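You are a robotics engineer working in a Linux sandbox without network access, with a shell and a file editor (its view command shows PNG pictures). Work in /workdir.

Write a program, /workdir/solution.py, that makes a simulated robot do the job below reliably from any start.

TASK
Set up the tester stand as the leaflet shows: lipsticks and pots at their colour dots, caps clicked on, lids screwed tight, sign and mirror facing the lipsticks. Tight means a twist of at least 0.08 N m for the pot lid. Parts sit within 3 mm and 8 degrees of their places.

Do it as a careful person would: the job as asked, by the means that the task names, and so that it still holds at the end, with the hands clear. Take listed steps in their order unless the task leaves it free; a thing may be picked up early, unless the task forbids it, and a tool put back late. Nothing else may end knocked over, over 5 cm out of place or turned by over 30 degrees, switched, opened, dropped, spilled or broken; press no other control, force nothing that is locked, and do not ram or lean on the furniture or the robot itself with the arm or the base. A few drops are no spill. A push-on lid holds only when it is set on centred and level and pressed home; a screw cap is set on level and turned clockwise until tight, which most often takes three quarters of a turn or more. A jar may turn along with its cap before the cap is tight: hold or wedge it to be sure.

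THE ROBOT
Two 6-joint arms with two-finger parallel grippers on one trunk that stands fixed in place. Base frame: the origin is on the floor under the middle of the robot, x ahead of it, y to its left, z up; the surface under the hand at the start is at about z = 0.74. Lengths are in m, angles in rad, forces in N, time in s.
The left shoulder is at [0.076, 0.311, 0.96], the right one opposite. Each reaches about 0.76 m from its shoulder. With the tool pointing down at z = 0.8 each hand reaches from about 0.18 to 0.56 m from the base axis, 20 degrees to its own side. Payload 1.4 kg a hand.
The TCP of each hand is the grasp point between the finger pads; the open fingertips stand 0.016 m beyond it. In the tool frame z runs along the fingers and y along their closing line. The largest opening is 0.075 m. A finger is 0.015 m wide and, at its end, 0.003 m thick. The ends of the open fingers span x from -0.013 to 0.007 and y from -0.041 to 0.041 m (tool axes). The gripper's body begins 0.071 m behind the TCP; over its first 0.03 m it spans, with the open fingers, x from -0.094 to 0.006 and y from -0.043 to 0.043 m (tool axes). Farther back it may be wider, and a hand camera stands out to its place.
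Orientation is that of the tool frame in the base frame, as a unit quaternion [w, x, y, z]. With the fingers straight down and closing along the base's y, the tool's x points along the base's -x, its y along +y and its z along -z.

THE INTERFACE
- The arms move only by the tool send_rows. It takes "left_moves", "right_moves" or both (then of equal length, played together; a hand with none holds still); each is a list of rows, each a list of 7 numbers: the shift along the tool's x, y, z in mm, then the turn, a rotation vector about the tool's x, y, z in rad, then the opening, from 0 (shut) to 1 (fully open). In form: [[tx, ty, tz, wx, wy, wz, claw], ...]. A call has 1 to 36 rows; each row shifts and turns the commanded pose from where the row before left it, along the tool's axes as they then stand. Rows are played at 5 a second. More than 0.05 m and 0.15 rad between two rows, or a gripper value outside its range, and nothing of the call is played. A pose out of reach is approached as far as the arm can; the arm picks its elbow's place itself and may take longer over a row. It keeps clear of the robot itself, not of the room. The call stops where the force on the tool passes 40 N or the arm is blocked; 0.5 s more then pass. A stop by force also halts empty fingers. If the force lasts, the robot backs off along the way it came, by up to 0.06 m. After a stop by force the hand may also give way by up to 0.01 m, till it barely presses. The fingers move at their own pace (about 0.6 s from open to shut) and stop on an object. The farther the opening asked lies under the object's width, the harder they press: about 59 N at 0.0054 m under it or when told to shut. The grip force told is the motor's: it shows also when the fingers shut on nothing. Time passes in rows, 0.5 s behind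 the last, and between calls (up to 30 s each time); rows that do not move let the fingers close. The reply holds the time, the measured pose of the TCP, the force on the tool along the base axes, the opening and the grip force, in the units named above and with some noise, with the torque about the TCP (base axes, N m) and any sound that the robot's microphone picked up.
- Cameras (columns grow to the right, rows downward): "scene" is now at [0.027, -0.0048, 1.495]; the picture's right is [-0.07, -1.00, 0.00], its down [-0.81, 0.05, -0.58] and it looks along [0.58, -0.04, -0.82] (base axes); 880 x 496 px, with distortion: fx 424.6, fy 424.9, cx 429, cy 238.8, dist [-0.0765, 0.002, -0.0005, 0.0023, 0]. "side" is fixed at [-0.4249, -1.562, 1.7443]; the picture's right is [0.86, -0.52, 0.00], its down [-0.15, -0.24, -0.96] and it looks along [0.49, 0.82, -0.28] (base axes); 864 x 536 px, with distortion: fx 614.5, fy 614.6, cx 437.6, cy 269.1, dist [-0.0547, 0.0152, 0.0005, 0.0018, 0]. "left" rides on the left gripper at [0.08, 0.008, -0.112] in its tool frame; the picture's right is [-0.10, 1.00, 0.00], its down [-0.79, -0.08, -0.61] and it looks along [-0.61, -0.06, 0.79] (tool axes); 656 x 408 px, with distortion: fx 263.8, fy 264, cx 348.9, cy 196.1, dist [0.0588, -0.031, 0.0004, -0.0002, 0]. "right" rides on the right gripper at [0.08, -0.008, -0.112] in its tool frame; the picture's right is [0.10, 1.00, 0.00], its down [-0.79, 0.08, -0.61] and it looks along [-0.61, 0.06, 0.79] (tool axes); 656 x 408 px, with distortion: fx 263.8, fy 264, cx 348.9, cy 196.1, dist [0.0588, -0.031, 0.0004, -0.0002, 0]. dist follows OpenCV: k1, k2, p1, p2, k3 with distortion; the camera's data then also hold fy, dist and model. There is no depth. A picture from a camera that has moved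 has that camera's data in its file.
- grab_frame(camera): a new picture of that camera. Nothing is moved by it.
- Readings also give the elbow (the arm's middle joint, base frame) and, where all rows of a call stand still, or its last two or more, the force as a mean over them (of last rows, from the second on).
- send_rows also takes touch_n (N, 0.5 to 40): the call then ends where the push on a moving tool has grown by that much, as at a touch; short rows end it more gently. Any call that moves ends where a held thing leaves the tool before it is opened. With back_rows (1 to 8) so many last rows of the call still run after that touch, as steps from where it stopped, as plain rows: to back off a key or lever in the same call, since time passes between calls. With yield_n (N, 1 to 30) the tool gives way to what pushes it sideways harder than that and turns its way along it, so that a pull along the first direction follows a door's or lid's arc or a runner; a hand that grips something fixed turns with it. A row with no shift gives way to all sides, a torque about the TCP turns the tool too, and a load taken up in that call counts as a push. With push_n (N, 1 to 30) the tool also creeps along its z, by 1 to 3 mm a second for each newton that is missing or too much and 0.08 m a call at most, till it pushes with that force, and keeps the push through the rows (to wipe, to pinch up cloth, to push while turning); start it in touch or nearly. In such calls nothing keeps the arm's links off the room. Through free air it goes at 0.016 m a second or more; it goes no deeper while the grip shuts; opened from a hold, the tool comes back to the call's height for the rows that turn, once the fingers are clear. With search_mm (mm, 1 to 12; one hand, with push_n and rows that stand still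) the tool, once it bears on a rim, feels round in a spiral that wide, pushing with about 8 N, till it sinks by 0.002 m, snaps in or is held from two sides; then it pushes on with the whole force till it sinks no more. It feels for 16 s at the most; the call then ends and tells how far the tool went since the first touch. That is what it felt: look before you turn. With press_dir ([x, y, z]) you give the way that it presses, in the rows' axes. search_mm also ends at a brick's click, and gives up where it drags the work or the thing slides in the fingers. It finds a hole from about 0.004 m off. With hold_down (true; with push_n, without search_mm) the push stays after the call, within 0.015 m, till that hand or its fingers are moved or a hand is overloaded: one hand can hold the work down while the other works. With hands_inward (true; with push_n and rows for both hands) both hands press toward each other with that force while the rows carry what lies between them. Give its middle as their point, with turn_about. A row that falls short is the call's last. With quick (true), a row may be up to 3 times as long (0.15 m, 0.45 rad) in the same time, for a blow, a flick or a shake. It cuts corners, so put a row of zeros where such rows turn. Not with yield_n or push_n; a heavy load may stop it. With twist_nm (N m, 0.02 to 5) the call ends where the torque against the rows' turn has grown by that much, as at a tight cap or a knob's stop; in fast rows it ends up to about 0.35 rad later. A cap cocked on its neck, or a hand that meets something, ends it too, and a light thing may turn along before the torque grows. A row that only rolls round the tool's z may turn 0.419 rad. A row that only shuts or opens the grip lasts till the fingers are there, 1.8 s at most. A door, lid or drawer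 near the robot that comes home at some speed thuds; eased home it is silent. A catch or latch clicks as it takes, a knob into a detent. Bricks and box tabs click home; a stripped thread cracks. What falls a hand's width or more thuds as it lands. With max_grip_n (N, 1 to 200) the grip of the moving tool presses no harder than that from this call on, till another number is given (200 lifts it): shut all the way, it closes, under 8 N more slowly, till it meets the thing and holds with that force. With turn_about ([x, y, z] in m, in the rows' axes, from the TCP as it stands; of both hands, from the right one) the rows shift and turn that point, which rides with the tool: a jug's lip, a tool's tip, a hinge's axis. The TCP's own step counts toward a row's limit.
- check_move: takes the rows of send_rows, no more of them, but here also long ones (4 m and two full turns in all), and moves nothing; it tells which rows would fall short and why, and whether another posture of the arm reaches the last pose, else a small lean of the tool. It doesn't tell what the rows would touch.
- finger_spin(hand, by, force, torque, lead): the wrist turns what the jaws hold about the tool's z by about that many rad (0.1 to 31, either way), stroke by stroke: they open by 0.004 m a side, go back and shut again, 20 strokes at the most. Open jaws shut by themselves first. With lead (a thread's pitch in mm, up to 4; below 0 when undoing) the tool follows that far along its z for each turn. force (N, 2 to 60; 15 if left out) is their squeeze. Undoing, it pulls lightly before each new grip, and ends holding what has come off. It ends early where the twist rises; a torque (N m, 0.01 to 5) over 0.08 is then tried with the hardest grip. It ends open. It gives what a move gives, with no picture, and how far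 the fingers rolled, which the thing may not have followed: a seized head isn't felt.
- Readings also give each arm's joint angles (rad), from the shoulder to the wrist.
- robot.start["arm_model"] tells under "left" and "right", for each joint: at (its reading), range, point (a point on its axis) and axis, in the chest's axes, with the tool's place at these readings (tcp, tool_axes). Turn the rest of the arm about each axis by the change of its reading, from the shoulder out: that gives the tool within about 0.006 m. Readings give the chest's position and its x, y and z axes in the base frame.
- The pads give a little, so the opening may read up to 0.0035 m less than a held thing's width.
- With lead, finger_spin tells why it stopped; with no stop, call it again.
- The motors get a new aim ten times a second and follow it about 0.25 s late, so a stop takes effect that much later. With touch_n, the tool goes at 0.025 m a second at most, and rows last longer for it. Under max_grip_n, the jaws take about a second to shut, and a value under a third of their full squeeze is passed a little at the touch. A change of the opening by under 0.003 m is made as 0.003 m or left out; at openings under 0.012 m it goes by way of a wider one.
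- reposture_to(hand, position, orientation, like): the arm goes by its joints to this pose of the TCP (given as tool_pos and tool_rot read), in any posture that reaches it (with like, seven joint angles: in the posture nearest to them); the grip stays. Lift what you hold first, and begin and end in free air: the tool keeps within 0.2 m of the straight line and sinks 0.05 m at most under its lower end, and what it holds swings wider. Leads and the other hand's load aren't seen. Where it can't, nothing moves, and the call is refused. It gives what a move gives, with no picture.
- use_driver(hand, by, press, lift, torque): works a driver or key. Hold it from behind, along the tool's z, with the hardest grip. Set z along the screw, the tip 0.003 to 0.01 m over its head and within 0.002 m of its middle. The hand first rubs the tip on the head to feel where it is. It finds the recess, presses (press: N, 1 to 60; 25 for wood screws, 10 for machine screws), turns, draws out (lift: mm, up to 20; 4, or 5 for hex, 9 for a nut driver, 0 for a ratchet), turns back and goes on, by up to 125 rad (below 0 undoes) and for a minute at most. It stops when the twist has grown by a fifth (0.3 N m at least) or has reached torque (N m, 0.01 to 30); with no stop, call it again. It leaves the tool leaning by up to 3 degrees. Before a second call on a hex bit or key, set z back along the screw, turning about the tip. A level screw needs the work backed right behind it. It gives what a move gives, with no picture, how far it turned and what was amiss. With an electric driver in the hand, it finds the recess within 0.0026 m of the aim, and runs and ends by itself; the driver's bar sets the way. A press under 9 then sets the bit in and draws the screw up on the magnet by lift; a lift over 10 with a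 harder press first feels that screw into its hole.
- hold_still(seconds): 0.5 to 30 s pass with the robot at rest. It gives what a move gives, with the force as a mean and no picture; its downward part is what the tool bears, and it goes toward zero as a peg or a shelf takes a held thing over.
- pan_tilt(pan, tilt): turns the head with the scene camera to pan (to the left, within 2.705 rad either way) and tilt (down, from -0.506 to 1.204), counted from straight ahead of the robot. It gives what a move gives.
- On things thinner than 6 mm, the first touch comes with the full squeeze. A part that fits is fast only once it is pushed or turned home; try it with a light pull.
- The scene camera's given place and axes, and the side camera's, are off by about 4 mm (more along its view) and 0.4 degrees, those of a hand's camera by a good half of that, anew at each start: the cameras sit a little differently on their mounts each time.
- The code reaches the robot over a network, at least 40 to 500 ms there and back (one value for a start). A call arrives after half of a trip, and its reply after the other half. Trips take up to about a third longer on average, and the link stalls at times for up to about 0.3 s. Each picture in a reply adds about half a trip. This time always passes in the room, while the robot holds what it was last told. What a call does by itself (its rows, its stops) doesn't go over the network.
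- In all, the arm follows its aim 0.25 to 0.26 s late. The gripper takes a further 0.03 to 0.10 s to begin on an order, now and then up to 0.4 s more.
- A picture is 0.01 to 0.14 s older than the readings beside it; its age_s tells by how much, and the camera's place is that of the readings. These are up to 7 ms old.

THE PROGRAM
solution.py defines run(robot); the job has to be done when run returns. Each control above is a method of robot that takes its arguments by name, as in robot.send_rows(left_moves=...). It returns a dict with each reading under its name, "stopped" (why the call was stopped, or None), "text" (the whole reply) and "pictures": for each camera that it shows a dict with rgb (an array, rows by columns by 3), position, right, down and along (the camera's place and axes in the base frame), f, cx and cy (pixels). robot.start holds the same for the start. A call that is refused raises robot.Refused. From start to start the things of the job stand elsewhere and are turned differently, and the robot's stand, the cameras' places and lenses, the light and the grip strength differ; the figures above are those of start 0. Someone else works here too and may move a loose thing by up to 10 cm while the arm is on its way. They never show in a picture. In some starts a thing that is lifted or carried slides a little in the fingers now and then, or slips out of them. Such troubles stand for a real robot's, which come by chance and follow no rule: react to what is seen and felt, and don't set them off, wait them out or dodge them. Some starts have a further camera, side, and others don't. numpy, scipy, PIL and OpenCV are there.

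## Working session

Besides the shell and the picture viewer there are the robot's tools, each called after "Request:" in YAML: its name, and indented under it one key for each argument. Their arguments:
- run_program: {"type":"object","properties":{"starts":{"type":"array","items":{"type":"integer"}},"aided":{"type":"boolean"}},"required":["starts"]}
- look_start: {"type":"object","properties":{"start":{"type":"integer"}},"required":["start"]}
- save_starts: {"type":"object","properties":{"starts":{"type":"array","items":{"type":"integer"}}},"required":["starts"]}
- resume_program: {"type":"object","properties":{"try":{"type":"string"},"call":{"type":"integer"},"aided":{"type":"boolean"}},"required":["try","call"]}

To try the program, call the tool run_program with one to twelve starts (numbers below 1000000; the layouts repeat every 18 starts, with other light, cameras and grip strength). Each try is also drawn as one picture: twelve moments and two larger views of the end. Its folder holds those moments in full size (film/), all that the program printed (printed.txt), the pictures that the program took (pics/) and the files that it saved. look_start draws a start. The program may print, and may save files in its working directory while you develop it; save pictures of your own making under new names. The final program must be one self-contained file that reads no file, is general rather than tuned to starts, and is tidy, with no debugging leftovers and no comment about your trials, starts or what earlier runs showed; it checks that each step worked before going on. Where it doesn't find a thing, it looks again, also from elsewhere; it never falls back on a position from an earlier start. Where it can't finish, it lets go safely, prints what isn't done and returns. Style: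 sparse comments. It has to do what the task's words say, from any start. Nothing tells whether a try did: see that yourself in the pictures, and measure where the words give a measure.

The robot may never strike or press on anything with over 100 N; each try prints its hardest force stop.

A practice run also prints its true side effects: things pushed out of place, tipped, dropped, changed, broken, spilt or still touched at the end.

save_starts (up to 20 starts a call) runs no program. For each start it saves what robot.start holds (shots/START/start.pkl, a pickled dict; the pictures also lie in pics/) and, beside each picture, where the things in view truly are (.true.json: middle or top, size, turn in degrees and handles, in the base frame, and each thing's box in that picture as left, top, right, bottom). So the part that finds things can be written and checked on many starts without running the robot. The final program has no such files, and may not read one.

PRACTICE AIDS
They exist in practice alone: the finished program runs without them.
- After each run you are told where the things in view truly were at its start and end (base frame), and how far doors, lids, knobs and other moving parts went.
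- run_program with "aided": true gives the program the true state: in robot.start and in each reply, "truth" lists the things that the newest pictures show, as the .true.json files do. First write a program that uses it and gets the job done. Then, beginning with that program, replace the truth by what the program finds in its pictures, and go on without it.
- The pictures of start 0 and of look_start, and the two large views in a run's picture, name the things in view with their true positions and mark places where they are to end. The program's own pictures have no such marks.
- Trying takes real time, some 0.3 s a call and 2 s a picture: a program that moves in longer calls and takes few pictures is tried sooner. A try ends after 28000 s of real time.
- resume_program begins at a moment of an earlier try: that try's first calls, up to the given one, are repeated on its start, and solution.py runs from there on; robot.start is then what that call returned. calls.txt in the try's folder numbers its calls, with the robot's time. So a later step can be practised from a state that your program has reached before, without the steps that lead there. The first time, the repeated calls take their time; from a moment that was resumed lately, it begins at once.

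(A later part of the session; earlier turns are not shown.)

Request:
run_program:
  starts: [0,2,5,4,7,6,9,15,16]

```text
start 0: the program ran to its end; ended at 929 s after 440 calls; force stops 0; side effects: none; picture: runs/043_start0/film.png
truly, at the start (base frame, m): tester stand middle [0.519, -0.083, 0.76], turned -86.0 degrees; tester lipstick middle [0.53, 0.165, 0.78], turned -90.0 degrees; tester lipstick middle [0.346, 0.301, 0.774], turned 80.0 degrees; tester lipstick middle [0.47, 0.115, 0.78], turned -90.0 degrees; tester lipstick middle [0.53, 0.215, 0.78], turned -90.0 degrees; tester lipstick middle [0.369, 0.204, 0.774], turned 170.0 degrees; cream pot middle [0.491, -0.428, 0.764], turned 50.0 degrees; cream pot middle [0.461, -0.271, 0.764], turned 135.0 degrees; cream pot middle [0.475, -0.37, 0.764], turned -90.0 degrees; swab cup middle [0.65, -0.292, 0.78], turned -179.0 degrees; tester sign middle [0.655, 0.19, 0.796], turned -90.0 degrees; tester mirror middle [0.655, -0.415, 0.796], turned -90.0 degrees; lipstick cap middle [0.602, 0.295, 0.756], turned 79.0 degrees; lipstick cap middle [0.6, 0.223, 0.756], turned 100.0 degrees; lipstick cap middle [0.568, 0.17, 0.756], turned -78.0 degrees; lipstick cap middle [0.576, 0.113, 0.756], turned -125.0 degrees
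truly, at the end (base frame, m): tester stand middle [0.336, -0.048, 0.76], turned -90.0 degrees; tester lipstick middle [0.53, 0.165, 0.78], turned -90.0 degrees; tester lipstick middle [0.346, 0.301, 0.774], turned 80.0 degrees; tester lipstick middle [0.47, 0.115, 0.78], turned -90.0 degrees; tester lipstick middle [0.53, 0.215, 0.78], turned -90.0 degrees; tester lipstick middle [0.369, 0.204, 0.774], turned 170.0 degrees; cream pot middle [0.344, 0.05, 0.778], turned -1.0 degrees; cream pot middle [0.343, -0.015, 0.778], turned 90.0 degrees; cream pot middle [0.344, -0.079, 0.778], turned -89.0 degrees; swab cup middle [0.345, -0.146, 0.794], turned 127.0 degrees; tester sign middle [0.655, 0.19, 0.796], turned -90.0 degrees; tester mirror middle [0.655, -0.415, 0.796], turned -90.0 degrees; lipstick cap middle [0.602, 0.295, 0.756], turned 79.0 degrees; lipstick cap middle [0.6, 0.223, 0.756], turned 100.0 degrees; lipstick cap middle [0.568, 0.17, 0.756], turned -78.0 degrees; lipstick cap middle [0.576, 0.113, 0.756], turned -125.0 degrees
Not done:

start 2: the program ran to its end; ended at 1151 s after 547 calls; force stops 0; side effects: none; picture: runs/043_start2/film.png
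truly, at the start (base frame, m): tester stand middle [0.54, -0.09, 0.76], turned -90.0 degrees; tester lipstick middle [0.536, 0.165, 0.78], turned -87.0 degrees; tester lipstick middle [0.395, 0.291, 0.774], turned 166.0 degrees; tester lipstick middle [0.483, 0.083, 0.78], turned -9.0 degrees; tester lipstick middle [0.533, 0.215, 0.78], turned -87.0 degrees; tester lipstick middle [0.382, 0.204, 0.774], turned 51.0 degrees; cream pot middle [0.485, -0.443, 0.764], turned 102.0 degrees; cream pot middle [0.463, -0.269, 0.764], turned -171.0 degrees; cream pot middle [0.472, -0.364, 0.764], turned -88.0 degrees; swab cup middle [0.669, -0.253, 0.78], turned -175.0 degrees; tester sign middle [0.659, 0.197, 0.796], turned -87.0 degrees; tester mirror middle [0.653, -0.403, 0.796], turned -88.0 degrees; lipstick cap middle [0.568, 0.284, 0.756], turned 111.0 degrees; lipstick cap middle [0.593, 0.224, 0.767], turned 3.0 degrees; lipstick cap middle [0.578, 0.164, 0.756], turned 89.0 degrees; lipstick cap middle [0.6, 0.093, 0.756], turned -152.0 degrees
truly, at the end (base frame, m): tester stand middle [0.335, -0.046, 0.76], turned -89.0 degrees; tester lipstick middle [0.536, 0.165, 0.78], turned -87.0 degrees; tester lipstick middle [0.395, 0.291, 0.774], turned 166.0 degrees; tester lipstick middle [0.483, 0.083, 0.78], turned -9.0 degrees; tester lipstick middle [0.533, 0.215, 0.78], turned -87.0 degrees; tester lipstick middle [0.382, 0.204, 0.774], turned 51.0 degrees; cream pot middle [0.342, 0.052, 0.778], turned 91.0 degrees; cream pot middle [0.343, -0.012, 0.778], turned -89.0 degrees; cream pot middle [0.343, -0.076, 0.778], turned 92.0 degrees; swab cup middle [0.344, -0.144, 0.794], turned 90.0 degrees; tester sign middle [0.659, 0.197, 0.796], turned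 -87.0 degrees; tester mirror middle [0.653, -0.403, 0.796], turned -88.0 degrees; lipstick cap middle [0.568, 0.284, 0.756], turned 111.0 degrees; lipstick cap middle [0.593, 0.224, 0.767], turned 3.0 degrees; lipstick cap middle [0.578, 0.164, 0.756], turned 89.0 degrees; lipstick cap middle [0.6, 0.093, 0.756], turned -152.0 degrees
Not done:

start 5: the program ran to its end; ended at 1516 s after 684 calls; force stops 0; side effects: none; picture: runs/043_start5/film.png
truly, at the start (base frame, m): tester stand middle [0.54, -0.09, 0.76], turned -90.0 degrees; tester lipstick middle [0.53, 0.165, 0.78], turned -90.0 degrees; tester lipstick middle [0.339, 0.199, 0.774], turned -159.0 degrees; tester lipstick middle [0.464, 0.081, 0.78], turned 149.0 degrees; tester lipstick middle [0.546, 0.236, 0.78], turned 116.0 degrees; tester lipstick middle [0.283, 0.199, 0.774], turned -158.0 degrees; cream pot middle [0.475, -0.44, 0.764], turned -90.0 degrees; cream pot middle [0.475, -0.271, 0.764], turned 57.0 degrees; cream pot middle [0.465, -0.382, 0.764], turned 86.0 degrees; swab cup middle [0.73, -0.338, 0.757], turned 82.0 degrees; tester sign middle [0.655, 0.19, 0.796], turned -90.0 degrees; tester mirror middle [0.655, -0.415, 0.796], turned -90.0 degrees; lipstick cap middle [0.594, 0.29, 0.756], turned 167.0 degrees; lipstick cap middle [0.59, 0.22, 0.767], turned 0.0 degrees; lipstick cap middle [0.609, 0.17, 0.756], turned -156.0 degrees; lipstick cap middle [0.592, 0.097, 0.756], turned 135.0 degrees
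truly, at the end (base frame, m): tester stand middle [0.321, -0.046, 0.76], turned -91.0 degrees; tester lipstick middle [0.53, 0.165, 0.78], turned -90.0 degrees; tester lipstick middle [0.339, 0.199, 0.774], turned -159.0 degrees; tester lipstick middle [0.464, 0.081, 0.78], turned 149.0 degrees; tester lipstick middle [0.546, 0.236, 0.78], turned 116.0 degrees; tester lipstick middle [0.283, 0.199, 0.774], turned -158.0 degrees; cream pot middle [0.33, 0.052, 0.778], turned -3.0 degrees; cream pot middle [0.33, -0.012, 0.778], turned 177.0 degrees; cream pot middle [0.346, -0.439, 0.758], turned 103.0 degrees; swab cup middle [0.73, -0.338, 0.757], turned 82.0 degrees; tester sign middle [0.655, 0.19, 0.796], turned -90.0 degrees; tester mirror middle [0.655, -0.415, 0.796], turned -90.0 degrees; lipstick cap middle [0.594, 0.29, 0.756], turned 167.0 degrees; lipstick cap middle [0.59, 0.22, 0.767], turned 0.0 degrees; lipstick cap middle [0.609, 0.17, 0.756], turned -156.0 degrees; lipstick cap middle [0.592, 0.097, 0.756], turned 135.0 degrees
Not done: lid

start 4: the program ran to its end; ended at 1408 s after 640 calls; force stops 0; side effects: none; picture: runs/043_start4/film.png
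truly, at the start (base frame, m): tester stand middle [0.537, -0.073, 0.76], turned 168.0 degrees; tester lipstick middle [0.53, 0.165, 0.78], turned -90.0 degrees; tester lipstick middle [0.358, 0.303, 0.774], turned -107.0 degrees; tester lipstick middle [0.47, 0.115, 0.78], turned -90.0 degrees; tester lipstick middle [0.53, 0.215, 0.78], turned -90.0 degrees; tester lipstick middle [0.339, 0.194, 0.774], turned -140.0 degrees; cream pot middle [0.475, -0.44, 0.764], turned -90.0 degrees; cream pot middle [0.498, -0.241, 0.762], turned 130.0 degrees; cream pot middle [0.489, -0.37, 0.764], turned -60.0 degrees; swab cup middle [0.629, -0.29, 0.78], turned -130.0 degrees; tester sign middle [0.655, 0.19, 0.796], turned -90.0 degrees; tester mirror middle [0.655, -0.415, 0.796], turned -90.0 degrees; lipstick cap middle [0.619, 0.291, 0.755], turned -45.0 degrees; lipstick cap middle [0.611, 0.229, 0.756], turned -102.0 degrees; lipstick cap middle [0.568, 0.164, 0.756], turned -75.0 degrees; lipstick cap middle [0.564, 0.13, 0.756], turned 123.0 degrees
truly, at the end (base frame, m): tester stand middle [0.338, -0.039, 0.76], turned -91.0 degrees; tester lipstick middle [0.292, 0.061, 0.784], turned -162.0 degrees; tester lipstick middle [0.291, 0.012, 0.784], turned -61.0 degrees; tester lipstick middle [0.29, -0.038, 0.784], turned -149.0 degrees; tester lipstick middle [0.288, -0.088, 0.784], turned 40.0 degrees; tester lipstick middle [0.288, -0.138, 0.784], turned -5.0 degrees; cream pot middle [0.475, -0.44, 0.764], turned -90.0 degrees; cream pot middle [0.498, -0.241, 0.762], turned 130.0 degrees; cream pot middle [0.489, -0.37, 0.764], turned -60.0 degrees; swab cup middle [0.629, -0.29, 0.78], turned -130.0 degrees; tester sign middle [0.655, 0.19, 0.796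], turned -90.0 degrees; tester mirror middle [0.655, -0.415, 0.796], turned -90.0 degrees; lipstick cap middle [0.619, 0.291, 0.755], turned -45.0 degrees; lipstick cap middle [0.611, 0.229, 0.756], turned -102.0 degrees; lipstick cap middle [0.568, 0.164, 0.756], turned -75.0 degrees; lipstick cap middle [0.564, 0.13, 0.756], turned 123.0 degrees
Not done:

start 7: the program ran to its end; ended at 1418 s after 611 calls; force stops 0; side effects: none; picture: runs/043_start7/film.png
truly, at the start (base frame, m): tester stand middle [0.54, -0.04, 0.76], turned -90.0 degrees; tester lipstick middle [0.53, 0.215, 0.78], turned -90.0 degrees; tester lipstick middle [0.38, 0.234, 0.774], turned -12.0 degrees; tester lipstick middle [0.459, 0.186, 0.78], turned 45.0 degrees; tester lipstick middle [0.53, 0.265, 0.78], turned -90.0 degrees; tester lipstick middle [0.327, 0.28, 0.774], turned -132.0 degrees; cream pot middle [0.475, -0.39, 0.764], turned -90.0 degrees; cream pot middle [0.475, -0.25, 0.764], turned -90.0 degrees; cream pot middle [0.475, -0.32, 0.764], turned -90.0 degrees; swab cup middle [0.592, -0.233, 0.78], turned -174.0 degrees; tester sign middle [0.655, 0.24, 0.796], turned -90.0 degrees; tester mirror middle [0.655, -0.365, 0.796], turned -90.0 degrees; lipstick cap middle [0.583, 0.313, 0.756], turned 117.0 degrees; lipstick cap middle [0.59, 0.27, 0.767], turned 0.0 degrees; lipstick cap middle [0.566, 0.204, 0.756], turned -69.0 degrees; lipstick cap middle [0.608, 0.13, 0.756], turned -157.0 degrees
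truly, at the end (base frame, m): tester stand middle [0.335, -0.055, 0.76], turned -90.0 degrees; tester lipstick middle [0.287, 0.045, 0.784], turned -170.0 degrees; tester lipstick middle [0.287, -0.005, 0.784], turned 40.0 degrees; tester lipstick middle [0.287, -0.055, 0.784], turned -40.0 degrees; tester lipstick middle [0.287, -0.106, 0.784], turned 126.0 degrees; tester lipstick middle [0.288, -0.155, 0.784], turned -92.0 degrees; cream pot middle [0.475, -0.39, 0.764], turned -90.0 degrees; cream pot middle [0.475, -0.25, 0.764], turned -90.0 degrees; cream pot middle [0.475, -0.32, 0.764], turned -90.0 degrees; swab cup middle [0.592, -0.233, 0.78], turned -174.0 degrees; tester sign middle [0.655, 0.24, 0.796], turned -90.0 degrees; tester mirror middle [0.655, -0.365, 0.796], turned -90.0 degrees; lipstick cap middle [0.581, 0.312, 0.756], turned -145.0 degrees; lipstick cap middle [0.59, 0.27, 0.767], turned 0.0 degrees; lipstick cap middle [0.562, 0.203, 0.756], turned -165.0 degrees; lipstick cap middle [0.606, 0.133, 0.755], turned 124.0 degrees
Not done:

start 6: the program ran to its end; ended at 928 s after 468 calls; force stops 0; side effects: none; picture: runs/043_start6/film.png
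truly, at the start (base frame, m): tester stand middle [0.526, -0.065, 0.76], turned 165.0 degrees; tester lipstick middle [0.53, 0.165, 0.78], turned -90.0 degrees; tester lipstick middle [0.3, 0.301, 0.774], turned -157.0 degrees; tester lipstick middle [0.489, 0.083, 0.78], turned -69.0 degrees; tester lipstick middle [0.537, 0.248, 0.78], turned -138.0 degrees; tester lipstick middle [0.449, 0.229, 0.78], turned 110.0 degrees; cream pot middle [0.475, -0.44, 0.764], turned -90.0 degrees; cream pot middle [0.485, -0.265, 0.764], turned 15.0 degrees; cream pot middle [0.479, -0.333, 0.764], turned 154.0 degrees; swab cup middle [0.629, -0.266, 0.78], turned 87.0 degrees; tester sign middle [0.655, 0.19, 0.796], turned -90.0 degrees; tester mirror middle [0.655, -0.415, 0.796], turned -90.0 degrees; lipstick cap middle [0.572, 0.294, 0.756], turned -79.0 degrees; lipstick cap middle [0.607, 0.224, 0.756], turned -103.0 degrees; lipstick cap middle [0.569, 0.154, 0.756], turned 124.0 degrees; lipstick cap middle [0.613, 0.103, 0.756], turned 96.0 degrees
truly, at the end (base frame, m): tester stand middle [0.334, -0.052, 0.76], turned -92.0 degrees; tester lipstick middle [0.53, 0.165, 0.78], turned -90.0 degrees; tester lipstick middle [0.288, 0.0, 0.784], turned 171.0 degrees; tester lipstick middle [0.286, -0.049, 0.784], turned -121.0 degrees; tester lipstick middle [0.284, -0.099, 0.784], turned 150.0 degrees; tester lipstick middle [0.449, 0.229, 0.78], turned 110.0 degrees; cream pot middle [0.475, -0.44, 0.764], turned -90.0 degrees; cream pot middle [0.485, -0.265, 0.764], turned 15.0 degrees; cream pot middle [0.479, -0.333, 0.764], turned 154.0 degrees; swab cup middle [0.629, -0.266, 0.78], turned 87.0 degrees; tester sign middle [0.655, 0.19, 0.796], turned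 -90.0 degrees; tester mirror middle [0.655, -0.415, 0.796], turned -90.0 degrees; lipstick cap middle [0.286, -0.049, 0.803], turned 46.0 degrees; lipstick cap middle [0.611, 0.223, 0.756], turned -10.0 degrees; lipstick cap middle [0.571, 0.155, 0.756], turned 34.0 degrees; lipstick cap middle [0.284, -0.099, 0.803], turned -42.0 degrees
Not done:

start 9: the program ran to its end; ended at 1302 s after 567 calls; force stops 0; side effects: none; picture: runs/043_start9/film.png
truly, at the start (base frame, m): tester stand middle [0.54, -0.09, 0.76], turned -90.0 degrees; tester lipstick middle [0.537, 0.171, 0.78], turned -91.0 degrees; tester lipstick middle [0.335, 0.211, 0.774], turned 13.0 degrees; tester lipstick middle [0.476, 0.122, 0.78], turned -91.0 degrees; tester lipstick middle [0.538, 0.221, 0.78], turned -91.0 degrees; tester lipstick middle [0.392, 0.192, 0.774], turned -69.0 degrees; cream pot middle [0.475, -0.44, 0.764], turned -90.0 degrees; cream pot middle [0.492, -0.269, 0.764], turned 87.0 degrees; cream pot middle [0.473, -0.36, 0.764], turned -166.0 degrees; swab cup middle [0.702, -0.467, 0.774], turned 42.0 degrees; tester sign middle [0.663, 0.193, 0.796], turned -91.0 degrees; tester mirror middle [0.655, -0.415, 0.796], turned -90.0 degrees; lipstick cap middle [0.624, 0.284, 0.756], turned 94.0 degrees; lipstick cap middle [0.582, 0.219, 0.756], turned 96.0 degrees; lipstick cap middle [0.597, 0.169, 0.767], turned -1.0 degrees; lipstick cap middle [0.596, 0.114, 0.767], turned -1.0 degrees
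truly, at the end (base frame, m): tester stand middle [0.333, -0.049, 0.76], turned -91.0 degrees; tester lipstick middle [0.537, 0.171, 0.78], turned -91.0 degrees; tester lipstick middle [0.286, 0.002, 0.784], turned -58.0 degrees; tester lipstick middle [0.285, -0.048, 0.784], turned -143.0 degrees; tester lipstick middle [0.284, -0.098, 0.784], turned -162.0 degrees; tester lipstick middle [0.392, 0.192, 0.774], turned -69.0 degrees; cream pot middle [0.475, -0.44, 0.764], turned -90.0 degrees; cream pot middle [0.492, -0.269, 0.764], turned 87.0 degrees; cream pot middle [0.473, -0.36, 0.764], turned -166.0 degrees; swab cup middle [0.702, -0.467, 0.774], turned 42.0 degrees; tester sign middle [0.663, 0.193, 0.796], turned -91.0 degrees; tester mirror middle [0.655, -0.415, 0.796], turned -90.0 degrees; lipstick cap middle [0.621, 0.283, 0.756], turned -171.0 degrees; lipstick cap middle [0.31, 0.254, 0.75], turned 159.0 degrees; lipstick cap middle [0.286, 0.002, 0.803], turned -84.0 degrees; lipstick cap middle [0.285, -0.048, 0.803], turned -74.0 degrees
Not done:

start 15: the program ran to its end; ended at 1577 s after 692 calls; force stops 0; side effects: none; picture: runs/043_start15/film.png
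truly, at the start (base frame, m): tester stand middle [0.512, 0.004, 0.76], turned -95.0 degrees; tester lipstick middle [0.53, 0.265, 0.78], turned -90.0 degrees; tester lipstick middle [0.28, 0.275, 0.774], turned 93.0 degrees; tester lipstick middle [0.491, 0.246, 0.78], turned -8.0 degrees; tester lipstick middle [0.53, 0.315, 0.78], turned -90.0 degrees; tester lipstick middle [0.363, 0.27, 0.774], turned -178.0 degrees; cream pot middle [0.466, -0.347, 0.764], turned -90.0 degrees; cream pot middle [0.465, -0.207, 0.764], turned -90.0 degrees; cream pot middle [0.482, -0.273, 0.764], turned 134.0 degrees; swab cup middle [0.603, -0.347, 0.78], turned 163.0 degrees; tester sign middle [0.655, 0.29, 0.796], turned -90.0 degrees; tester mirror middle [0.646, -0.321, 0.796], turned -90.0 degrees; lipstick cap middle [0.585, 0.39, 0.756], turned -139.0 degrees; lipstick cap middle [0.568, 0.299, 0.756], turned 12.0 degrees; lipstick cap middle [0.604, 0.271, 0.756], turned 168.0 degrees; lipstick cap middle [0.59, 0.21, 0.767], turned 0.0 degrees
truly, at the end (base frame, m): tester stand middle [0.346, -0.034, 0.76], turned -90.0 degrees; tester lipstick middle [0.53, 0.265, 0.78], turned -90.0 degrees; tester lipstick middle [0.28, 0.275, 0.774], turned 93.0 degrees; tester lipstick middle [0.491, 0.246, 0.78], turned -8.0 degrees; tester lipstick middle [0.53, 0.315, 0.78], turned -90.0 degrees; tester lipstick middle [0.363, 0.27, 0.774], turned -178.0 degrees; cream pot middle [0.355, 0.064, 0.778], turned -180.0 degrees; cream pot middle [0.355, 0.0, 0.778], turned -93.0 degrees; cream pot middle [0.482, -0.273, 0.764], turned 134.0 degrees; swab cup middle [0.603, -0.347, 0.78], turned 163.0 degrees; tester sign middle [0.655, 0.29, 0.796], turned -90.0 degrees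; tester mirror middle [0.646, -0.321, 0.796], turned -90.0 degrees; lipstick cap middle [0.585, 0.39, 0.756], turned -139.0 degrees; lipstick cap middle [0.568, 0.299, 0.756], turned 12.0 degrees; lipstick cap middle [0.604, 0.271, 0.756], turned 168.0 degrees; lipstick cap middle [0.59, 0.21, 0.767], turned 0.0 degrees
Not done: lid

start 16: the program ran to its end; ended at 698 s after 283 calls; force stops 0; side effects: tester lid1 is still touched; picture: runs/043_start16/film.png
truly, at the start (base frame, m): tester stand middle [0.471, -0.097, 0.76], turned 154.0 degrees; tester lipstick middle [0.529, 0.156, 0.78], turned -90.0 degrees; tester lipstick middle [0.287, 0.231, 0.774], turned -92.0 degrees; tester lipstick middle [0.463, 0.136, 0.78], turned 124.0 degrees; tester lipstick middle [0.552, 0.193, 0.78], turned -10.0 degrees; tester lipstick middle [0.469, 0.18, 0.78], turned -90.0 degrees; cream pot middle [0.475, -0.44, 0.764], turned -90.0 degrees; cream pot middle [0.475, -0.3, 0.764], turned -90.0 degrees; cream pot middle [0.462, -0.378, 0.764], turned -120.0 degrees; swab cup middle [0.721, -0.268, 0.774], turned -88.0 degrees; tester sign middle [0.654, 0.181, 0.796], turned -90.0 degrees; tester mirror middle [0.655, -0.415, 0.796], turned -90.0 degrees; lipstick cap middle [0.603, 0.279, 0.756], turned 5.0 degrees; lipstick cap middle [0.589, 0.211, 0.767], turned 0.0 degrees; lipstick cap middle [0.589, 0.156, 0.767], turned 0.0 degrees; lipstick cap middle [0.579, 0.109, 0.756], turned -164.0 degrees
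truly, at the end (base frame, m): tester stand middle [0.333, -0.05, 0.76], turned -93.0 degrees; tester lipstick middle [0.529, 0.156, 0.78], turned -90.0 degrees; tester lipstick middle [0.287, 0.231, 0.774], turned -92.0 degrees; tester lipstick middle [0.463, 0.136, 0.78], turned 124.0 degrees; tester lipstick middle [0.552, 0.193, 0.78], turned -10.0 degrees; tester lipstick middle [0.469, 0.18, 0.78], turned -90.0 degrees; cream pot middle [0.346, 0.048, 0.778], turned -4.0 degrees; cream pot middle [0.343, -0.016, 0.778], turned -4.0 degrees; cream pot middle [0.462, -0.378, 0.764], turned -120.0 degrees; swab cup middle [0.721, -0.268, 0.774], turned -88.0 degrees; tester sign middle [0.654, 0.181, 0.796], turned -90.0 degrees; tester mirror middle [0.655, -0.415, 0.796], turned -90.0 degrees; lipstick cap middle [0.603, 0.279, 0.756], turned 5.0 degrees; lipstick cap middle [0.589, 0.211, 0.767], turned 0.0 degrees; lipstick cap middle [0.589, 0.156, 0.767], turned 0.0 degrees; lipstick cap middle [0.579, 0.109, 0.756], turned -164.0 degrees
^^^^^^^^^^^^^^^^^^^^^^^^^^^^^^^^^^^^^^^^^^^^^^^^^^^^^^^^^^^^^^^
  File "solution.py", line 2256, in bring
    self.place(arm, part, seat, plan)
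    ~~~~~~~~~~^^^^^^^^^^^^^^^^^^^^^^^
  File "solution.py", line 2246, in place
    self.fit(arm, seat, spin)
    ~~~~~~~~^^^^^^^^^^^^^^^^^
  File "solution.py", line 2231, in fit
    return way.get(seat.kind, self.insert)(arm, seat, spin)
           ~~~~~~~~~~~~~~~~~~~~~~~~~~~~~~~^^^^^^^^^^^^^^^^^
  File "solution.py", line 2088, in start_thread
    raise Setback("the lid does not find its thread")
<run_path>.Setback: the lid does not find its thread
```

```bash
cd /workdir; for s in 0 2 5 4 7 6 9 15 16; do echo "#### $s"; grep -E "^(NOTE|SETBACK|=====|seated|perched|feel|stand miss|stand grip|take|RETRY|cpu)" runs/043_start$s/dbg.txt | cut -c1-130 | awk '/^take/{printf " <%s %s %s>", $(NF-7),$(NF-6),$(NF-4);next} /^=====/{printf "\n%s", $0; next} {printf "\n   %s", $0}' | sed 's/np.float[0-9]*//g;s/array//g' | head -75; echo; done | head -330
```

```text
#### 0

   NOTE start 0 kind 0
   stand grip right 0.3490658503988659 [-0.002   0.0049  0.0381] 20.00000000000001 0.0264
   stand miss [-0.0007  0.0011  0.0009]
   stand grip left 0.0 [-0.002  0.01   0.039] 0.0 0.0264
   stand miss [-0.0006 -0.0007  0.0006]
===== blue pot right call 98 212.9 <0.79 True 0.0>
   NOTE DROP blue pot at [135.  93.  97.]
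   SETBACK in fit: the blue pot has slipped from the fingers
   SETBACK the blue pot has slipped from the fingers call 114
   seated green pot 0.18 0.24 [-2.  2. -8.] [-0.15  0.01]
   seated yellow pot 0.28 0.31 [ 1.  1. -4.] [0.05 0.  ]
   seated blue pot 0.22 0.27 [-2.  6. -4.] [-0.1  0. ]
===== blue pot right call 153 334.3 <0.91 True 0.0>
   seated blue pot 0.46 0.47 [ 0.  0. -1.] [0. 0.]
===== yellow pot right call 178 386.4 <0.71 True 0.0>
   NOTE DROP yellow pot at [-31.  18.  83.]
   SETBACK in fit: the yellow pot has slipped from the fingers
   SETBACK the yellow pot has slipped from the fingers call 195
   seated green pot 0.22 0.28 [ 3.  3. -7.] [-0.15 -0.  ]
   seated yellow pot 0.56 0.57 [ 1. -1. -2.] [0.   0.05]
===== green pot right call 236 506.0 <0.79 True 0.0>
   NOTE DROP green pot at [-95.  13.  91.]
   SETBACK in fit: the green pot has slipped from the fingers
   SETBACK the green pot has slipped from the fingers call 251
   seated green pot 0.24 0.57 [-8. 10. 12.] [0.  0.1]
   perched green pot [((0.44), ([0.336, 0.063, 0.779])), ((0.43), ([0.335, 0.065, 0.774])), (
===== green pot right call 292 608.7 <0.91 True 5.0>
   seated green pot 0.4 0.44 [0. 0. 1.] [0.05 0.  ]
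===== swab cup right call 322 691.9 <1.71 True 30.0>
   NOTE DROP swab cup at [102.   7.  74.]
   SETBACK in fit: the swab cup has slipped from the fingers
   SETBACK the swab cup has slipped from the fingers call 340
   seated swab cup 0.18 0.23 [-4.  3. -6.] [-0.2   0.05]
===== swab cup right call 379 815.2 <1.43 False 90.0>
===== swab cup right call 394 845.5 <3.01 False 55.0>
===== swab cup right call 410 870.2 <0.01 True 0.0>
   seated swab cup 0.4 0.39 [ 1. -1.  0.] [-0.1   0.01]
   cpu 107 calls 441
#### 2

   NOTE start 2 kind 0
   stand grip right 0.4811010942176307 [-0.002   0.0049  0.0381] 20.00000000000001 0.0264
   stand miss [0.001  0.0002 0.0013]
   stand grip left 0.0 [-0.002  0.01   0.039] 0.0 0.0264
   stand miss [-0.0003 -0.0013  0.0005]
===== blue pot right call 98 219.7 <0.62 True 0.0>
   NOTE DROP blue pot at [79. 55. 97.]
   SETBACK in fit: the blue pot has slipped from the fingers
   SETBACK the blue pot has slipped from the fingers call 114
   seated green pot 0.2 0.24 [-2.  0. -3.] [-0.15  0.  ]
   seated yellow pot 0.26 0.29 [0. 1. 0.] [0. 0.]
   seated blue pot 0.22 0.26 [-2.  5. -5.] [-0.05  0.05]
===== blue pot right call 153 340.1 <0.75 True 0.0>
   RETRY
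   seated blue pot 0.53 0.55 [0. 0. 1.] [0. 0.]
===== yellow pot right call 186 406.2 <0.62 True 0.0>
   NOTE DROP yellow pot at [-41.   2.  74.]
   SETBACK in fit: the yellow pot has slipped from the fingers
   SETBACK the yellow pot has slipped from the fingers call 204
   seated green pot 0.2 0.23 [-1.  0. -3.] [-0.15  0.  ]
   seated yellow pot 0.51 0.55 [ 2.  1. -3.] [0. 0.]
===== green pot right call 245 529.5 <0.67 True 0.0>
   NOTE DROP green pot at [307. 168. 121.]
   SETBACK in fit: the green pot has slipped from the fingers
   SETBACK the green pot has slipped from the fingers call 259
   seated green pot 0.22 0.25 [-1.  1. -4.] [0.  0.1]
===== green pot right call 300 625.1 <1.69 True 0.0>
   seated green pot 0.56 0.58 [-1.  0.  1.] [0.03 0.03]
===== swab cup right call 325 675.3 <1.77 True 30.0>
   NOTE DROP swab cup at [ 95.  -0. 109.]
   SETBACK in fit: the swab cup has slipped from the fingers
   SETBACK the swab cup has slipped from the fingers call 340
   seated swab cup 0.19 0.25 [ -5.   2. -12.] [-0.39  0.  ]
===== swab cup right call 379 795.7 <2.09 False -110.0>
===== swab cup right call 394 831.8 <3.57 False -40.0>
===== swab cup right call 414 860.5 <0.01 True 0.0>
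   RETRY
   NOTE slid
   RETRY
   seated swab cup 0.22 0.31 [ 6. -2. -3.] [0.13 0.13]
   SETBACK the swab cup is not in its seat call 460
   seated swab cup 0.24 0.35 [ 7. -2.  3.] [ 0.1  -0.09]
   perched swab cup [((0.44), ([ 0.355, -0.146,  0.789])), ((0.46), ([ 0.386, -0.137,  0.774])), (np.fl
===== swab cup right call 496 1040.5 <4.29 False -40.0>
===== swab cup right call 517 1101.4 <0.1 True 0.0>
   seated swab cup 0.42 0.43 [0. 0. 1.] [0.05 0.  ]
   cpu 114 calls 548
#### 5

   NOTE start 5 kind 1
   stand grip right 0.3563698914366621 [-0.002   0.0074  0.0388] 10.000000000000012 0.0264
   stand miss [ 0.0006  0.0007 -0.0018]
   stand grip left 0.0 [-0.002  0.01   0.039] 0.0 0.0264
   stand miss [ 0.0001  0.0016 -0.0001]
===== blue pot right call 100 234.4 <0.64 True 0.0>
   seated blue pot 0.51 0.54 [0. 1. 1.] [0. 0.]
===== yellow pot right call 126 283.4 <0.7 True 0.0>
   seated yellow pot 0.41 0.43 [0. 0. 1.] [0.   0.05]
===== green pot right call 151 332.1 <0.64 True 0.0>
   seated green pot 0.49 0.53 [0. 1. 2.] [-0.  0.]
===== lid right call 176 382.4 <0.15 True 0.0>
   NOTE DROP lid at [-115.  -11.  100.]
   SETBACK in fit: the lid has slipped from the fingers
   SETBACK the lid has slipped from the fingers call 191
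   seated lid 0.07 0.12 [-5. -5. -2.] [-0.1  0. ]
   seated lid 0.16 0.27 [ 0. -9. -9.] [-0.1  0.2]
   seated lid 0.09 0.15 [-4.  1. -8.] [-0.23 -0.23]
   perched lid [((0.62), ([0.38 , 0.013, 0.779])), ((0.61), ([0.379, 0.013, 0.782])), ((0.64)
===== lid right call 230 520.8 <3.45 False 120.0>
===== lid right call 254 592.5 <3.03 False 50.0>
===== lid right call 270 620.6 <0.16 True 0.0>
===== lid right call 342 762.7 <0.36 True 0.0>
   NOTE DROP lid at [-2. 78. 99.]
   SETBACK in fit: the lid has slipped from the fingers
   SETBACK the lid has slipped from the fingers call 362
   seated lid 0.15 0.24 [-6. -0. -8.] [ 0.2  -0.01]
   seated lid 0.09 0.14 [-5.  1. -5.] [-0.05  0.2 ]
===== lid right call 403 900.4 <0.08 True 0.0>
===== lid right call 475 1042.3 <0.29 True 0.0>
   NOTE DROP lid at [ 13. -11.  88.]
   SETBACK in fit: the lid has slipped from the fingers
   SETBACK the lid has slipped from the fingers call 493
   seated lid 0.06 0.18 [-13.   2.  -2.] [ 0.29 -0.06]
   perched lid [((0.52), ([ 0.312, -0.08 ,  0.782])), ((0.44), ([ 0.318, -0.079,  0.777])), (
===== lid right call 532 1152.3 <1.98 False -90.0>
===== lid right call 552 1209.8
   SETBACK the lid is not where it was call 558
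   seated lid 0.07 0.44 [-25.   0. -14.] [-0.59  0.26]
   perched lid [((0.55), ([ 0.314, -0.08 ,  0.781])), ((0.19), ([ 0.758, -0.168,  0.805])), (
===== lid right call 594 1315.4 <1.81 False -90.0>
===== lid right call 614 1370.1 <4.25 False 50.0>
===== lid right call 635 1410.2 <0.13 True 0.0>
   SETBACK the grip missed the lid call 651
   seated lid 0.08 0.13 [-3.  2. -6.] [0. 0.]
   NOTE budget
   cpu 120 calls 685
#### 4

   NOTE start 4 kind 2
   stand grip right 0.4745329251994329 [0.0326 0.01   0.0388] 10.000000000000012 0.0462
   stand miss [-0.0001  0.0003  0.0045]
   stand grip left 0.0 [-0.002  0.01   0.039] 0.0 0.0264
   stand miss [ 0.0011 -0.0022  0.0012]
===== purple lipstick left call 98 221.1 <0.8 True 5.0>
   NOTE DROP purple lipstick at [-159.  153.  143.]
   SETBACK in fit: the purple lipstick has slipped from the fingers
   SETBACK the purple lipstick has slipped from the fingers call 114
   seated red lipstick 0.12 0.14 [-1.  0. -9.] [-0.2  0. ]
   seated orange lipstick 0.12 0.14 [-1.  3. -9.] [-0.2  0. ]
   seated pink lipstick 0.13 0.22 [ -2.   2. -10.] [-0.37  0.22]
   seated purple lipstick 0.1 0.21 [ -3.   3. -11.] [-0.36  0.39]
   seated brown lipstick 0.09 0.17 [-1.  5. -9.] [-0.18  0.39]
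===== pink lipstick left call 155 348.3 <0.56 True 0.0>
   NOTE DROP pink lipstick at [ -9. -57.  57.]
   SETBACK in fit: the pink lipstick has slipped from the fingers
   SETBACK the pink lipstick has slipped from the fingers call 174
   seated red lipstick 0.12 0.15 [-1.  3. -6.] [-0.17  0.14]
   seated orange lipstick 0.11 0.15 [ 1.  4. -8.] [-0.01  0.3 ]
   seated pink lipstick 0.5 0.52 [0. 0. 2.] [-0.    0.05]
   seated purple lipstick 0.09 0.16 [-1.  5. -9.] [-0.02  0.39]
   seated brown lipstick 0.07 0.17 [ -2.   4. -10.] [-0.25  0.4 ]
===== orange lipstick left call 213 492.4 <0.82 True 0.0>
   NOTE DROP orange lipstick at [-51. -53. 118.]
   SETBACK in fit: the orange lipstick has slipped from the fingers
   SETBACK the orange lipstick has slipped from the fingers call 228
   seated red lipstick 0.15 0.15 [-1.  0. -6.] [0. 0.]
   seated orange lipstick 0.1 0.12 [-1. -1. -9.] [-0.2 -0.1]
   seated purple lipstick 0.1 0.16 [ 2.  4. -8.] [-0.1  0.1]
   seated brown lipstick 0.09 0.16 [-1.  3. -9.] [-0.3   0.18]
   perched purple lipstick [((0.52), ([0.548, 0.243, 0.758])), ((0.49), ([0.545, 0.244, 0.761])), (np.f
   perched orange lipstick [((0.41), ([ 0.36 , -0.019,  0.782])), ((0.41), ([ 0.36 , -0.019,  0.782])),
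===== orange lipstick left call 269 619.8 <1.98 False 90.0>
===== orange lipstick left call 290 698.7 <3.43 False 55.0>
===== orange lipstick left call 306 724.5 <1.03 True 0.0>
   seated orange lipstick 0.51 0.51 [ 0. -1.  0.] [0. 0.]
===== red lipstick left call 332 775.8 <0.97 True 10.0>
   NOTE DROP red lipstick at [-105.  -52.   63.]
   SETBACK in fit: the red lipstick has slipped from the fingers
   SETBACK the red lipstick has slipped from the fingers call 357
   seated red lipstick 0.12 0.13 [-1.  0. -6.] [0. 0.]
   seated purple lipstick 0.1 0.19 [-2.  5. -7.] [-0.11  0.38]
   seated brown lipstick 0.09 0.15 [-3.  5.  0.] [-0.18  0.21]
===== brown lipstick left call 398 906.7 <1.31 True 0.0>
   NOTE DROP brown lipstick at [ 99. -53.  62.]
   SETBACK in fit: the brown lipstick has slipped from the fingers
   SETBACK the brown lipstick has slipped from the fingers call 416
   seated red lipstick 0.12 0.14 [ 0.  1. -6.] [ 0.1  -0.05]
   seated purple lipstick 0.1 0.16 [-1.  4. -8.] [-0.05  0.3 ]
   seated brown lipstick 0.1 0.44 [ 18.  16. -16.] [-0.74 -0.14]
   perched brown lipstick [((0.45), ([ 0.314, -0.122,  0.776])), ((0.22), ([0.374, 0.459, 0.797])), (np
===== brown lipstick left call 455 1037.9 <2.4 False -90.0>
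===== brown lipstick left call 480 1109.1 <3.63 False 55.0>
===== brown lipstick left call 501 1148.9 <2.01 True 0.0>
   seated brown lipstick 0.52 0.53 [0. 0. 1.] [0.05 0.  ]
===== purple lipstick left call 528 1203.2 <1.4 False -90.0>
===== purple lipstick left call 543 1228.8 <3.63 False 55.0>
===== purple lipstick left call 564 1267.1 <0.79 True 0.0>
   seated purple lipstick 0.56 0.58 [ 0. -2.  1.] [0.  0.1]
===== red lipstick left call 590 1313.8 <3.33 False 55.0>
===== red lipstick left call 611 1351.7 <0.79 True 0.0>
   seated red lipstick 0.58 0.59 [ 0. -1.  0.] [0. 0.]
   cpu 194 calls 641
#### 7

   NOTE start 7 kind 2
   stand grip right 0.3490658503988659 [-0.002   0.0049  0.0381] 20.00000000000001 0.0264
   stand miss [0.0003 0.0018 0.0041]
===== purple lipstick left call 82 193.7 <0.71 True 5.0>
   NOTE DROP purple lipstick at [ -1.  47. 148.]
   SETBACK in fit: the purple lipstick has slipped from the fingers
   SETBACK the purple lipstick has slipped from the fingers call 98
   seated red lipstick 0.12 0.13 [-1. -2. -6.] [0. 0.]
   seated orange lipstick 0.11 0.14 [-3.  2. -5.] [-0.2  0.1]
   seated pink lipstick 0.13 0.24 [-2.  2. -9.] [-0.31  0.14]
   seated purple lipstick 0.1 0.21 [ 1.  5. -9.] [0.1  0.39]
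   seated brown lipstick 0.09 0.17 [ -1.   4. -10.] [-0.18  0.39]
===== pink lipstick left call 139 325.1 <0.55 True 0.0>
   NOTE DROP pink lipstick at [ 17. -53.  69.]
   SETBACK in fit: the pink lipstick has slipped from the fingers
   SETBACK the pink lipstick has slipped from the fingers call 156
   seated red lipstick 0.12 0.15 [-1.  2. -9.] [-0.2  0.1]
   seated orange lipstick 0.11 0.14 [ 1.  2. -9.] [0.1 0.1]
   seated pink lipstick 0.49 0.52 [ 0. -2.  2.] [0.  0.1]
   seated purple lipstick 0.11 0.2 [-2.  5. -8.] [-0.23  0.32]
   seated brown lipstick 0.07 0.18 [ -3.   4. -11.] [-0.22  0.47]
===== orange lipstick left call 195 469.0 <0.69 True 0.0>
   NOTE DROP orange lipstick at [-33. -54.  68.]
   SETBACK in fit: the orange lipstick has slipped from the fingers
   SETBACK the orange lipstick has slipped from the fingers call 212
   seated red lipstick 0.12 0.2 [ 4. -9. -4.] [-0.06  0.35]
   seated orange lipstick 0.16 0.32 [-2.  8. -6.] [-0.1  0. ]
   seated purple lipstick 0.1 0.15 [-1.  1. -9.] [-0.17  0.15]
   seated brown lipstick 0.09 0.18 [ 3.  5. -9.] [-0.07  0.39]
   perched purple lipstick [((0.42), ([ 0.469, -0.013,  0.749])), ((0.32), ([ 0.465, -0.011,  0.753])),
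   perched orange lipstick [((0.44), ([0.293, 0.037, 0.774])), ((0.45), ([0.293, 0.037, 0.775])), (np.f
===== orange lipstick left call 253 598.3 <2.34 False -90.0>
   SETBACK the grip missed the orange lipstick call 268
   seated red lipstick 0.13 0.19 [  4. -11.  -3.] [-0.11  0.08]
   seated orange lipstick 0.12 0.39 [-2.  8. -9.] [-0.2   0.01]
   seated purple lipstick 0.1 0.18 [ -5.   1. -15.] [-0.72  0.15]
   seated brown lipstick 0.08 0.15 [-3.  2. -8.] [-0.29  0.1 ]
   perched orange lipstick [((0.44), ([0.292, 0.037, 0.774])), ((0.45), ([0.292, 0.037, 0.774])), (np.f
===== orange lipstick left call 304 750.5 <3.77 False -35.0>
===== orange lipstick left call 325 817.5 <1.3 True 0.0>
   seated orange lipstick 0.48 0.49 [-1.  0. -1.] [0.05 0.  ]
===== red lipstick left call 351 861.7 <0.76 True 5.0>
   NOTE DROP red lipstick at [-85. -55.  63.]
   SETBACK in fit: the red lipstick has slipped from the fingers
   SETBACK the red lipstick has slipped from the fingers call 374
   seated red lipstick 0.52 0.56 [ 1.  0. -2.] [-0.05  0.  ]
   seated purple lipstick 0.09 0.11 [ 0.  3. -2.] [-0.1  0. ]
   seated brown lipstick 0.07 0.18 [ -2.   5. -10.] [-0.2   0.48]
===== brown lipstick left call 414 992.0 <1.44 True 0.0>
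   NOTE DROP brown lipstick at [118. -48.  72.]
   SETBACK in fit: the brown lipstick has slipped from the fingers
   SETBACK the brown lipstick has slipped from the fingers call 431
   seated purple lipstick 0.1 0.14 [-1.  2. -8.] [-0.22  0.06]
   seated brown lipstick 0.14 0.39 [ 11.   4. -10.] [-0.06  0.44]
   perched brown lipstick [((0.33), ([ 0.313, -0.124,  0.772])), ((0.25), ([0.389, 0.519, 0.763])), (np
===== brown lipstick left call 472 1118.0 <3.32 False -80.0>
===== brown lipstick left call 497 1200.6 <3.26 False 55.0>
===== brown lipstick left call 514 1234.2 <2.56 True 0.0>
   RETRY
   seated brown lipstick 0.52 0.53 [1. 0. 1.] [-0.05  0.  ]
===== purple lipstick left call 548 1299.7 <1.75 False 100.0>
===== purple lipstick left call 564 1324.7 <3.19 False 55.0>
===== purple lipstick left call 580 1350.3 <1.87 True 0.0>
   seated purple lipstick 0.53 0.55 [-1. -3.  0.] [0.  0.1]
   cpu 211 calls 612
#### 6

   NOTE start 6 kind 3
   stand grip right 0.4745329251994329 [0.0326 0.01   0.0388] 10.000000000000012 0.0462
   stand miss [-0.0004  0.0009  0.0044]
===== purple lipstick left call 82 180.2 <0.92 True 10.0>
   seated purple lipstick 0.54 0.55 [0. 0. 1.] [0. 0.]
===== pink lipstick left call 110 237.7 <0.93 True 10.0>
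   seated pink lipstick 0.5 0.5 [0. 0. 0.] [0. 0.]
===== orange lipstick left call 137 285.2 <0.77 True 0.0>
   seated orange lipstick 0.49 0.5 [-1.  0.  0.] [0. 0.]
===== cap left call 175 362.7 <0.59 True 15.0>
   NOTE DROP cap at [-51. -54.  74.]
   SETBACK in fit: the cap has slipped from the fingers
   SETBACK the cap has slipped from the fingers call 198
   feel 0.0195
   NOTE felt cap True
===== cap left call 251 518.4 <2.12 False 80.0>
===== cap left call 267 548.8 <2.97 False 55.0>
===== cap left call 283 571.3 <0.04 True 0.0>
   NOTE DROP cap at [  5. -53. 136.]
   SETBACK in fit: the cap has slipped from the fingers
   SETBACK the cap has slipped from the fingers call 300
   feel 0.0189
   NOTE felt cap True
===== cap left call 353 716.3 <2.17 False 135.0>
===== cap left call 373 748.4 <2.91 False -45.0>
===== cap left call 389 773.6 <0.23 True 0.0>
   NOTE DROP cap at [ 58. -53.  74.]
   SETBACK in fit: the cap has slipped from the fingers
   SETBACK the cap has slipped from the fingers call 413
   feel 0.0195
   NOTE felt cap True
   cpu 103 calls 469
#### 9

   NOTE start 9 kind 3
   stand grip right 1.9398134678015793 [0.0351 0.01   0.0381] 20.00000000000001 0.0462
   stand miss [0.0033 0.0021 0.0058]
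   stand grip left 0.0 [-0.002  0.01   0.039] 0.0 0.0264
   stand miss [-0.0005 -0.0021  0.0004]
===== purple lipstick left call 97 229.1 <1.57 True -25.0>
   SETBACK the grip missed the purple lipstick call 113
   seated orange lipstick 0.11 0.14 [-2.  3. -9.] [-0.2  0.1]
   seated pink lipstick 0.13 0.23 [-3.  2. -9.] [-0.29  0.17]
   seated purple lipstick 0.1 0.18 [ -4.   1. -15.] [-0.69  0.23]
===== purple lipstick left call 149 349.7 <0.95 True 10.0>
   seated purple lipstick 0.56 0.57 [ 0. -1.  1.] [0.   0.05]
===== pink lipstick left call 176 420.8 <0.68 True 0.0>
   seated pink lipstick 0.5 0.51 [-1.  0.  1.] [0. 0.]
===== orange lipstick left call 207 482.1 <0.6 True 0.0>
   seated orange lipstick 0.48 0.48 [-2.  0. -2.] [0.1 0. ]
===== cap left call 245 563.4 <0.94 True 20.0>
   NOTE DROP cap at [-42. -49.  96.]
   SETBACK in fit: the cap has slipped from the fingers
   SETBACK the cap has slipped from the fingers call 266
   feel 0.0188
   NOTE felt cap True
===== cap left call 319 739.4 <1.16 True 20.0>
```

```bash
cd /workdir; cat > ev.sh <<'E'
#!/bin/bash
# ev.sh RUN [from call]: events
grep -E "^(NOTE|SETBACK|=====|perched|feel|take|RETRY|cpu|width|down|    stroke|spot|STOPPED|REFUSED)" runs/$1/dbg.txt | sed 's/np.float[0-9]*//g;s/array//g' | cut -c1-150 | awk -v from=${2:-0} '/^=====/{c=$(NF-1)} c<from{next} /^take/{printf " <%s %s lean %s h %s>", $(NF-8),$(NF-7),$(NF-5),$NF;next} /^=====/{printf "\n%s", $0; next} /^width/{printf " w%s",$2;next} {printf "\n   %s", $0}'; echo
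E
chmod +x ev.sh; ./ev.sh 043_start9 319; ./ev.sh 043_start15 130; ./ev.sh 043_start16 130;  ./ev.sh 043_start5 530
```

```text
===== cap left call 319 739.4
   spot 1 cap 0.68 0.7 [-3. -1.  0.] 0 <cap 1.16 lean lean h 0.028> w0.0187
   NOTE DROP cap at [  7. -48. 118.]
   SETBACK in fit: the cap has slipped from the fingers
   SETBACK the cap has slipped from the fingers call 343
   feel 0.0194
   NOTE felt cap True
===== cap left call 396 905.1
   spot 1 cap 0.82 0.82 [1. 0. 0.] 0 <cap 2.01 lean lean h 0.02> w0.0182
   down [  2.1  -4.9  -0.6  -1.4   0.5 -12. ]
===== cap left call 414 948.0
   REFUSED reposture_to it found no way there; nothing moved
   SETBACK the arm was stopped on its way: the arm fell short call 420
===== cap left call 455 1037.7
   spot 1 cap 0.74 0.74 [-2.  3.  0.] 0 <cap 2.09 lean lean h 0.02> w0.019
   down [ -1.4  -2.9   3.7   2.   -8.7 -11.8]
===== cap left call 473 1090.1
   spot 1 cap 0.8 0.82 [-5.      0.     -0.0095] 0 <cap 3.17 lean lean h 0.035> w0.0188
   down [-1.9 -1.5  2.7 -4.2  0.6 -8.3]
===== cap left call 490 1129.6
   spot 1 cap 0.57 0.57 [1. 3. 0.] 0 <cap 0.31 lean lean h 0.028> w0.0193
   NOTE DROP cap at [ 61. -50. 130.]
   SETBACK in fit: the cap has slipped from the fingers
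   SETBACK the cap has slipped from the fingers call 509
   feel 0.0182
   NOTE felt cap True
   cpu 143 calls 567

===== green pot right call 131 268.6
   spot 3 green pot 0.46 0.48 [30. -8.  0.] 0 <pot 1.06 lean lean h 0.023> w0.0355
===== lid right call 162 333.1
   spot 1 lid 0.18 0.18 [ 1. -1.  0.] 0
   spot 3 lid 0.41 0.41 [0. 0. 0.] 0 <lid 4.84 lean lean h 0.0005> w0.0343
   down [-3.5  1.4 -2.  -2.9  3.7 12. ]
===== lid right call 182 381.9
   spot 3 lid 0.65 0.65 [12.     -8.     -0.0165] 0 <lid 1.38 lean lean h 0.01> w0.0339
   down [ 3.5 -0.5  0.9  0.8 -3.8 -9.7]
===== lid right call 204 426.5
   spot 1 lid 0.64 0.64 [-5.      1.     -0.0165] 0 <lid 1.35 lean lean h 0.01> w0.0335
   down [  3.5  -0.3   1.8   6.6  -0.7 -10.1]
===== lid right call 220 454.1
   spot 1 lid 0.64 0.64 [-5.      2.     -0.0165] 0 <lid 1.29 lean lean h 0.01> w0.0335
   down [ 3.9  0.5  0.7  1.3 -4.1 -5.3]
===== lid right call 236 486.6
   spot 1 lid 0.64 0.64 [-4.      2.     -0.0165] 0 <lid 3.59 lean lean h 0.01> w0.0331
   down [-0.6  1.3  0.2  5.5 -8.2  9. ]
===== lid right call 253 521.3
   spot 1 lid 0.6 0.6 [-1.  1.  0.] 0 <lid 0.02 lean lean h 0.01> w0.0339
   RETRY
   RETRY
   RETRY
   RETRY
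   SETBACK in fit: the lid does not find its thread
   RETRY
   RETRY
   RETRY
   RETRY
   SETBACK in fit: the lid does not find its thread
   SETBACK the lid does not find its thread call 351
   down [-1.5 -1.2 -0.9 -8.1  6.  -2. ]
===== lid right call 396 911.0
   spot 1 lid 0.58 0.57 [-1.  1.  0.] 0 <lid 0.08 lean lean h 0.01> w0.0335
   RETRY
   RETRY
   RETRY
   RETRY
   SETBACK in fit: the lid does not find its thread
   RETRY
   RETRY
   RETRY
   RETRY
   SETBACK in fit: the lid does not find its thread
   SETBACK the lid does not find its thread call 494
   down [-2.5  1.2  5.5  0.3  7.2 -3.7]
===== lid right call 541 1304.9
   spot 1 lid 0.58 0.58 [ 1. -1.  0.] 0 <lid 0.09 lean lean h 0.01> w0.0335
       stroke 3.75 14 6 0.0335
       stroke 3.75 16 1 0.0335
       stroke 3.75 16 9 0.0339
       stroke 3.75 12 9 0.0339
       stroke 3.75 14 3 0.0331
   NOTE flipped lid
===== lid right call 688 1568.7
   NOTE budget
   cpu 87 calls 693

===== lid right call 133 289.1
   spot 1 lid 0.55 0.57 [-4.  1.  0.] 0 <lid 4.49 lean lean h 0.0005> w0.0337
   down [ -0.6  -2.4   2.5  -1.1 -11.3  -5.1]
===== lid right call 148 326.7
   spot 3 lid 0.6 0.64 [-6.     -6.     -0.0165] 0 <lid 1.31 lean lean h 0.01> w0.0337
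   down [ 0.3 -0.9  1.3  7.7 -0.2 -5.9]
===== lid right call 168 368.4
   spot 1 lid 0.64 0.64 [0. 1. 0.] 0 <lid 3.11 lean lean h 0.01> w0.0333
   down [ 0.2 -1.7 -2.2 -2.6  1.6 -0.6]
===== lid right call 184 398.5
   spot 1 lid 0.6 0.6 [ 0. -4.  0.] 0 <lid 0.02 lean lean h 0.01> w0.034
   RETRY
   RETRY
   RETRY
   RETRY
   SETBACK in fit: the lid does not find its thread
   RETRY
   RETRY
   RETRY
   RETRY
   SETBACK in fit: the lid does not find its thread
   cpu 54 calls 284

===== lid right call 532 1152.3
   spot 3 lid 0.52 0.52 [ 1.  0. -2.] 2 <lid 1.98 lean lean h 0.01> w0.0354
   down [ 1.6  0.6  1.2 -7.2 -1.6  2.5]
===== lid right call 552 1209.8
   spot 3 lid 0.06 0.13 [ 0. -7.  0.] 0
   SETBACK the lid is not where it was call 558
   perched lid [((0.55), ([ 0.314, -0.08 ,  0.781])), ((0.19), ([ 0.758, -0.168,  0.805])), ((0.41), ([ 0.32 , -0.083,  0.773])), ((0.25), ([ 0.782, -0.1
===== lid right call 594 1315.4
   spot 3 lid 0.51 0.51 [-2.  1.  1.] 2 <lid 1.81 lean lean h 0.01> w0.0338
   down [ 3.   2.3  1.   1.9 -6.   3.5]
===== lid right call 614 1370.1
   spot 1 lid 0.63 0.62 [1. 0. 0.] 0 <lid 4.25 lean lean h 0.01> w0.0333
   down [ -1.   -1.6  -2.7 -10.1   1.4   4. ]
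===== lid right call 635 1410.2
   spot 1 lid 0.61 0.61 [-3.  0.  0.] 0 <lid 0.13 lean lean h 0.01> w0.0
   SETBACK the grip missed the lid call 651
   NOTE budget
   cpu 120 calls 685
```

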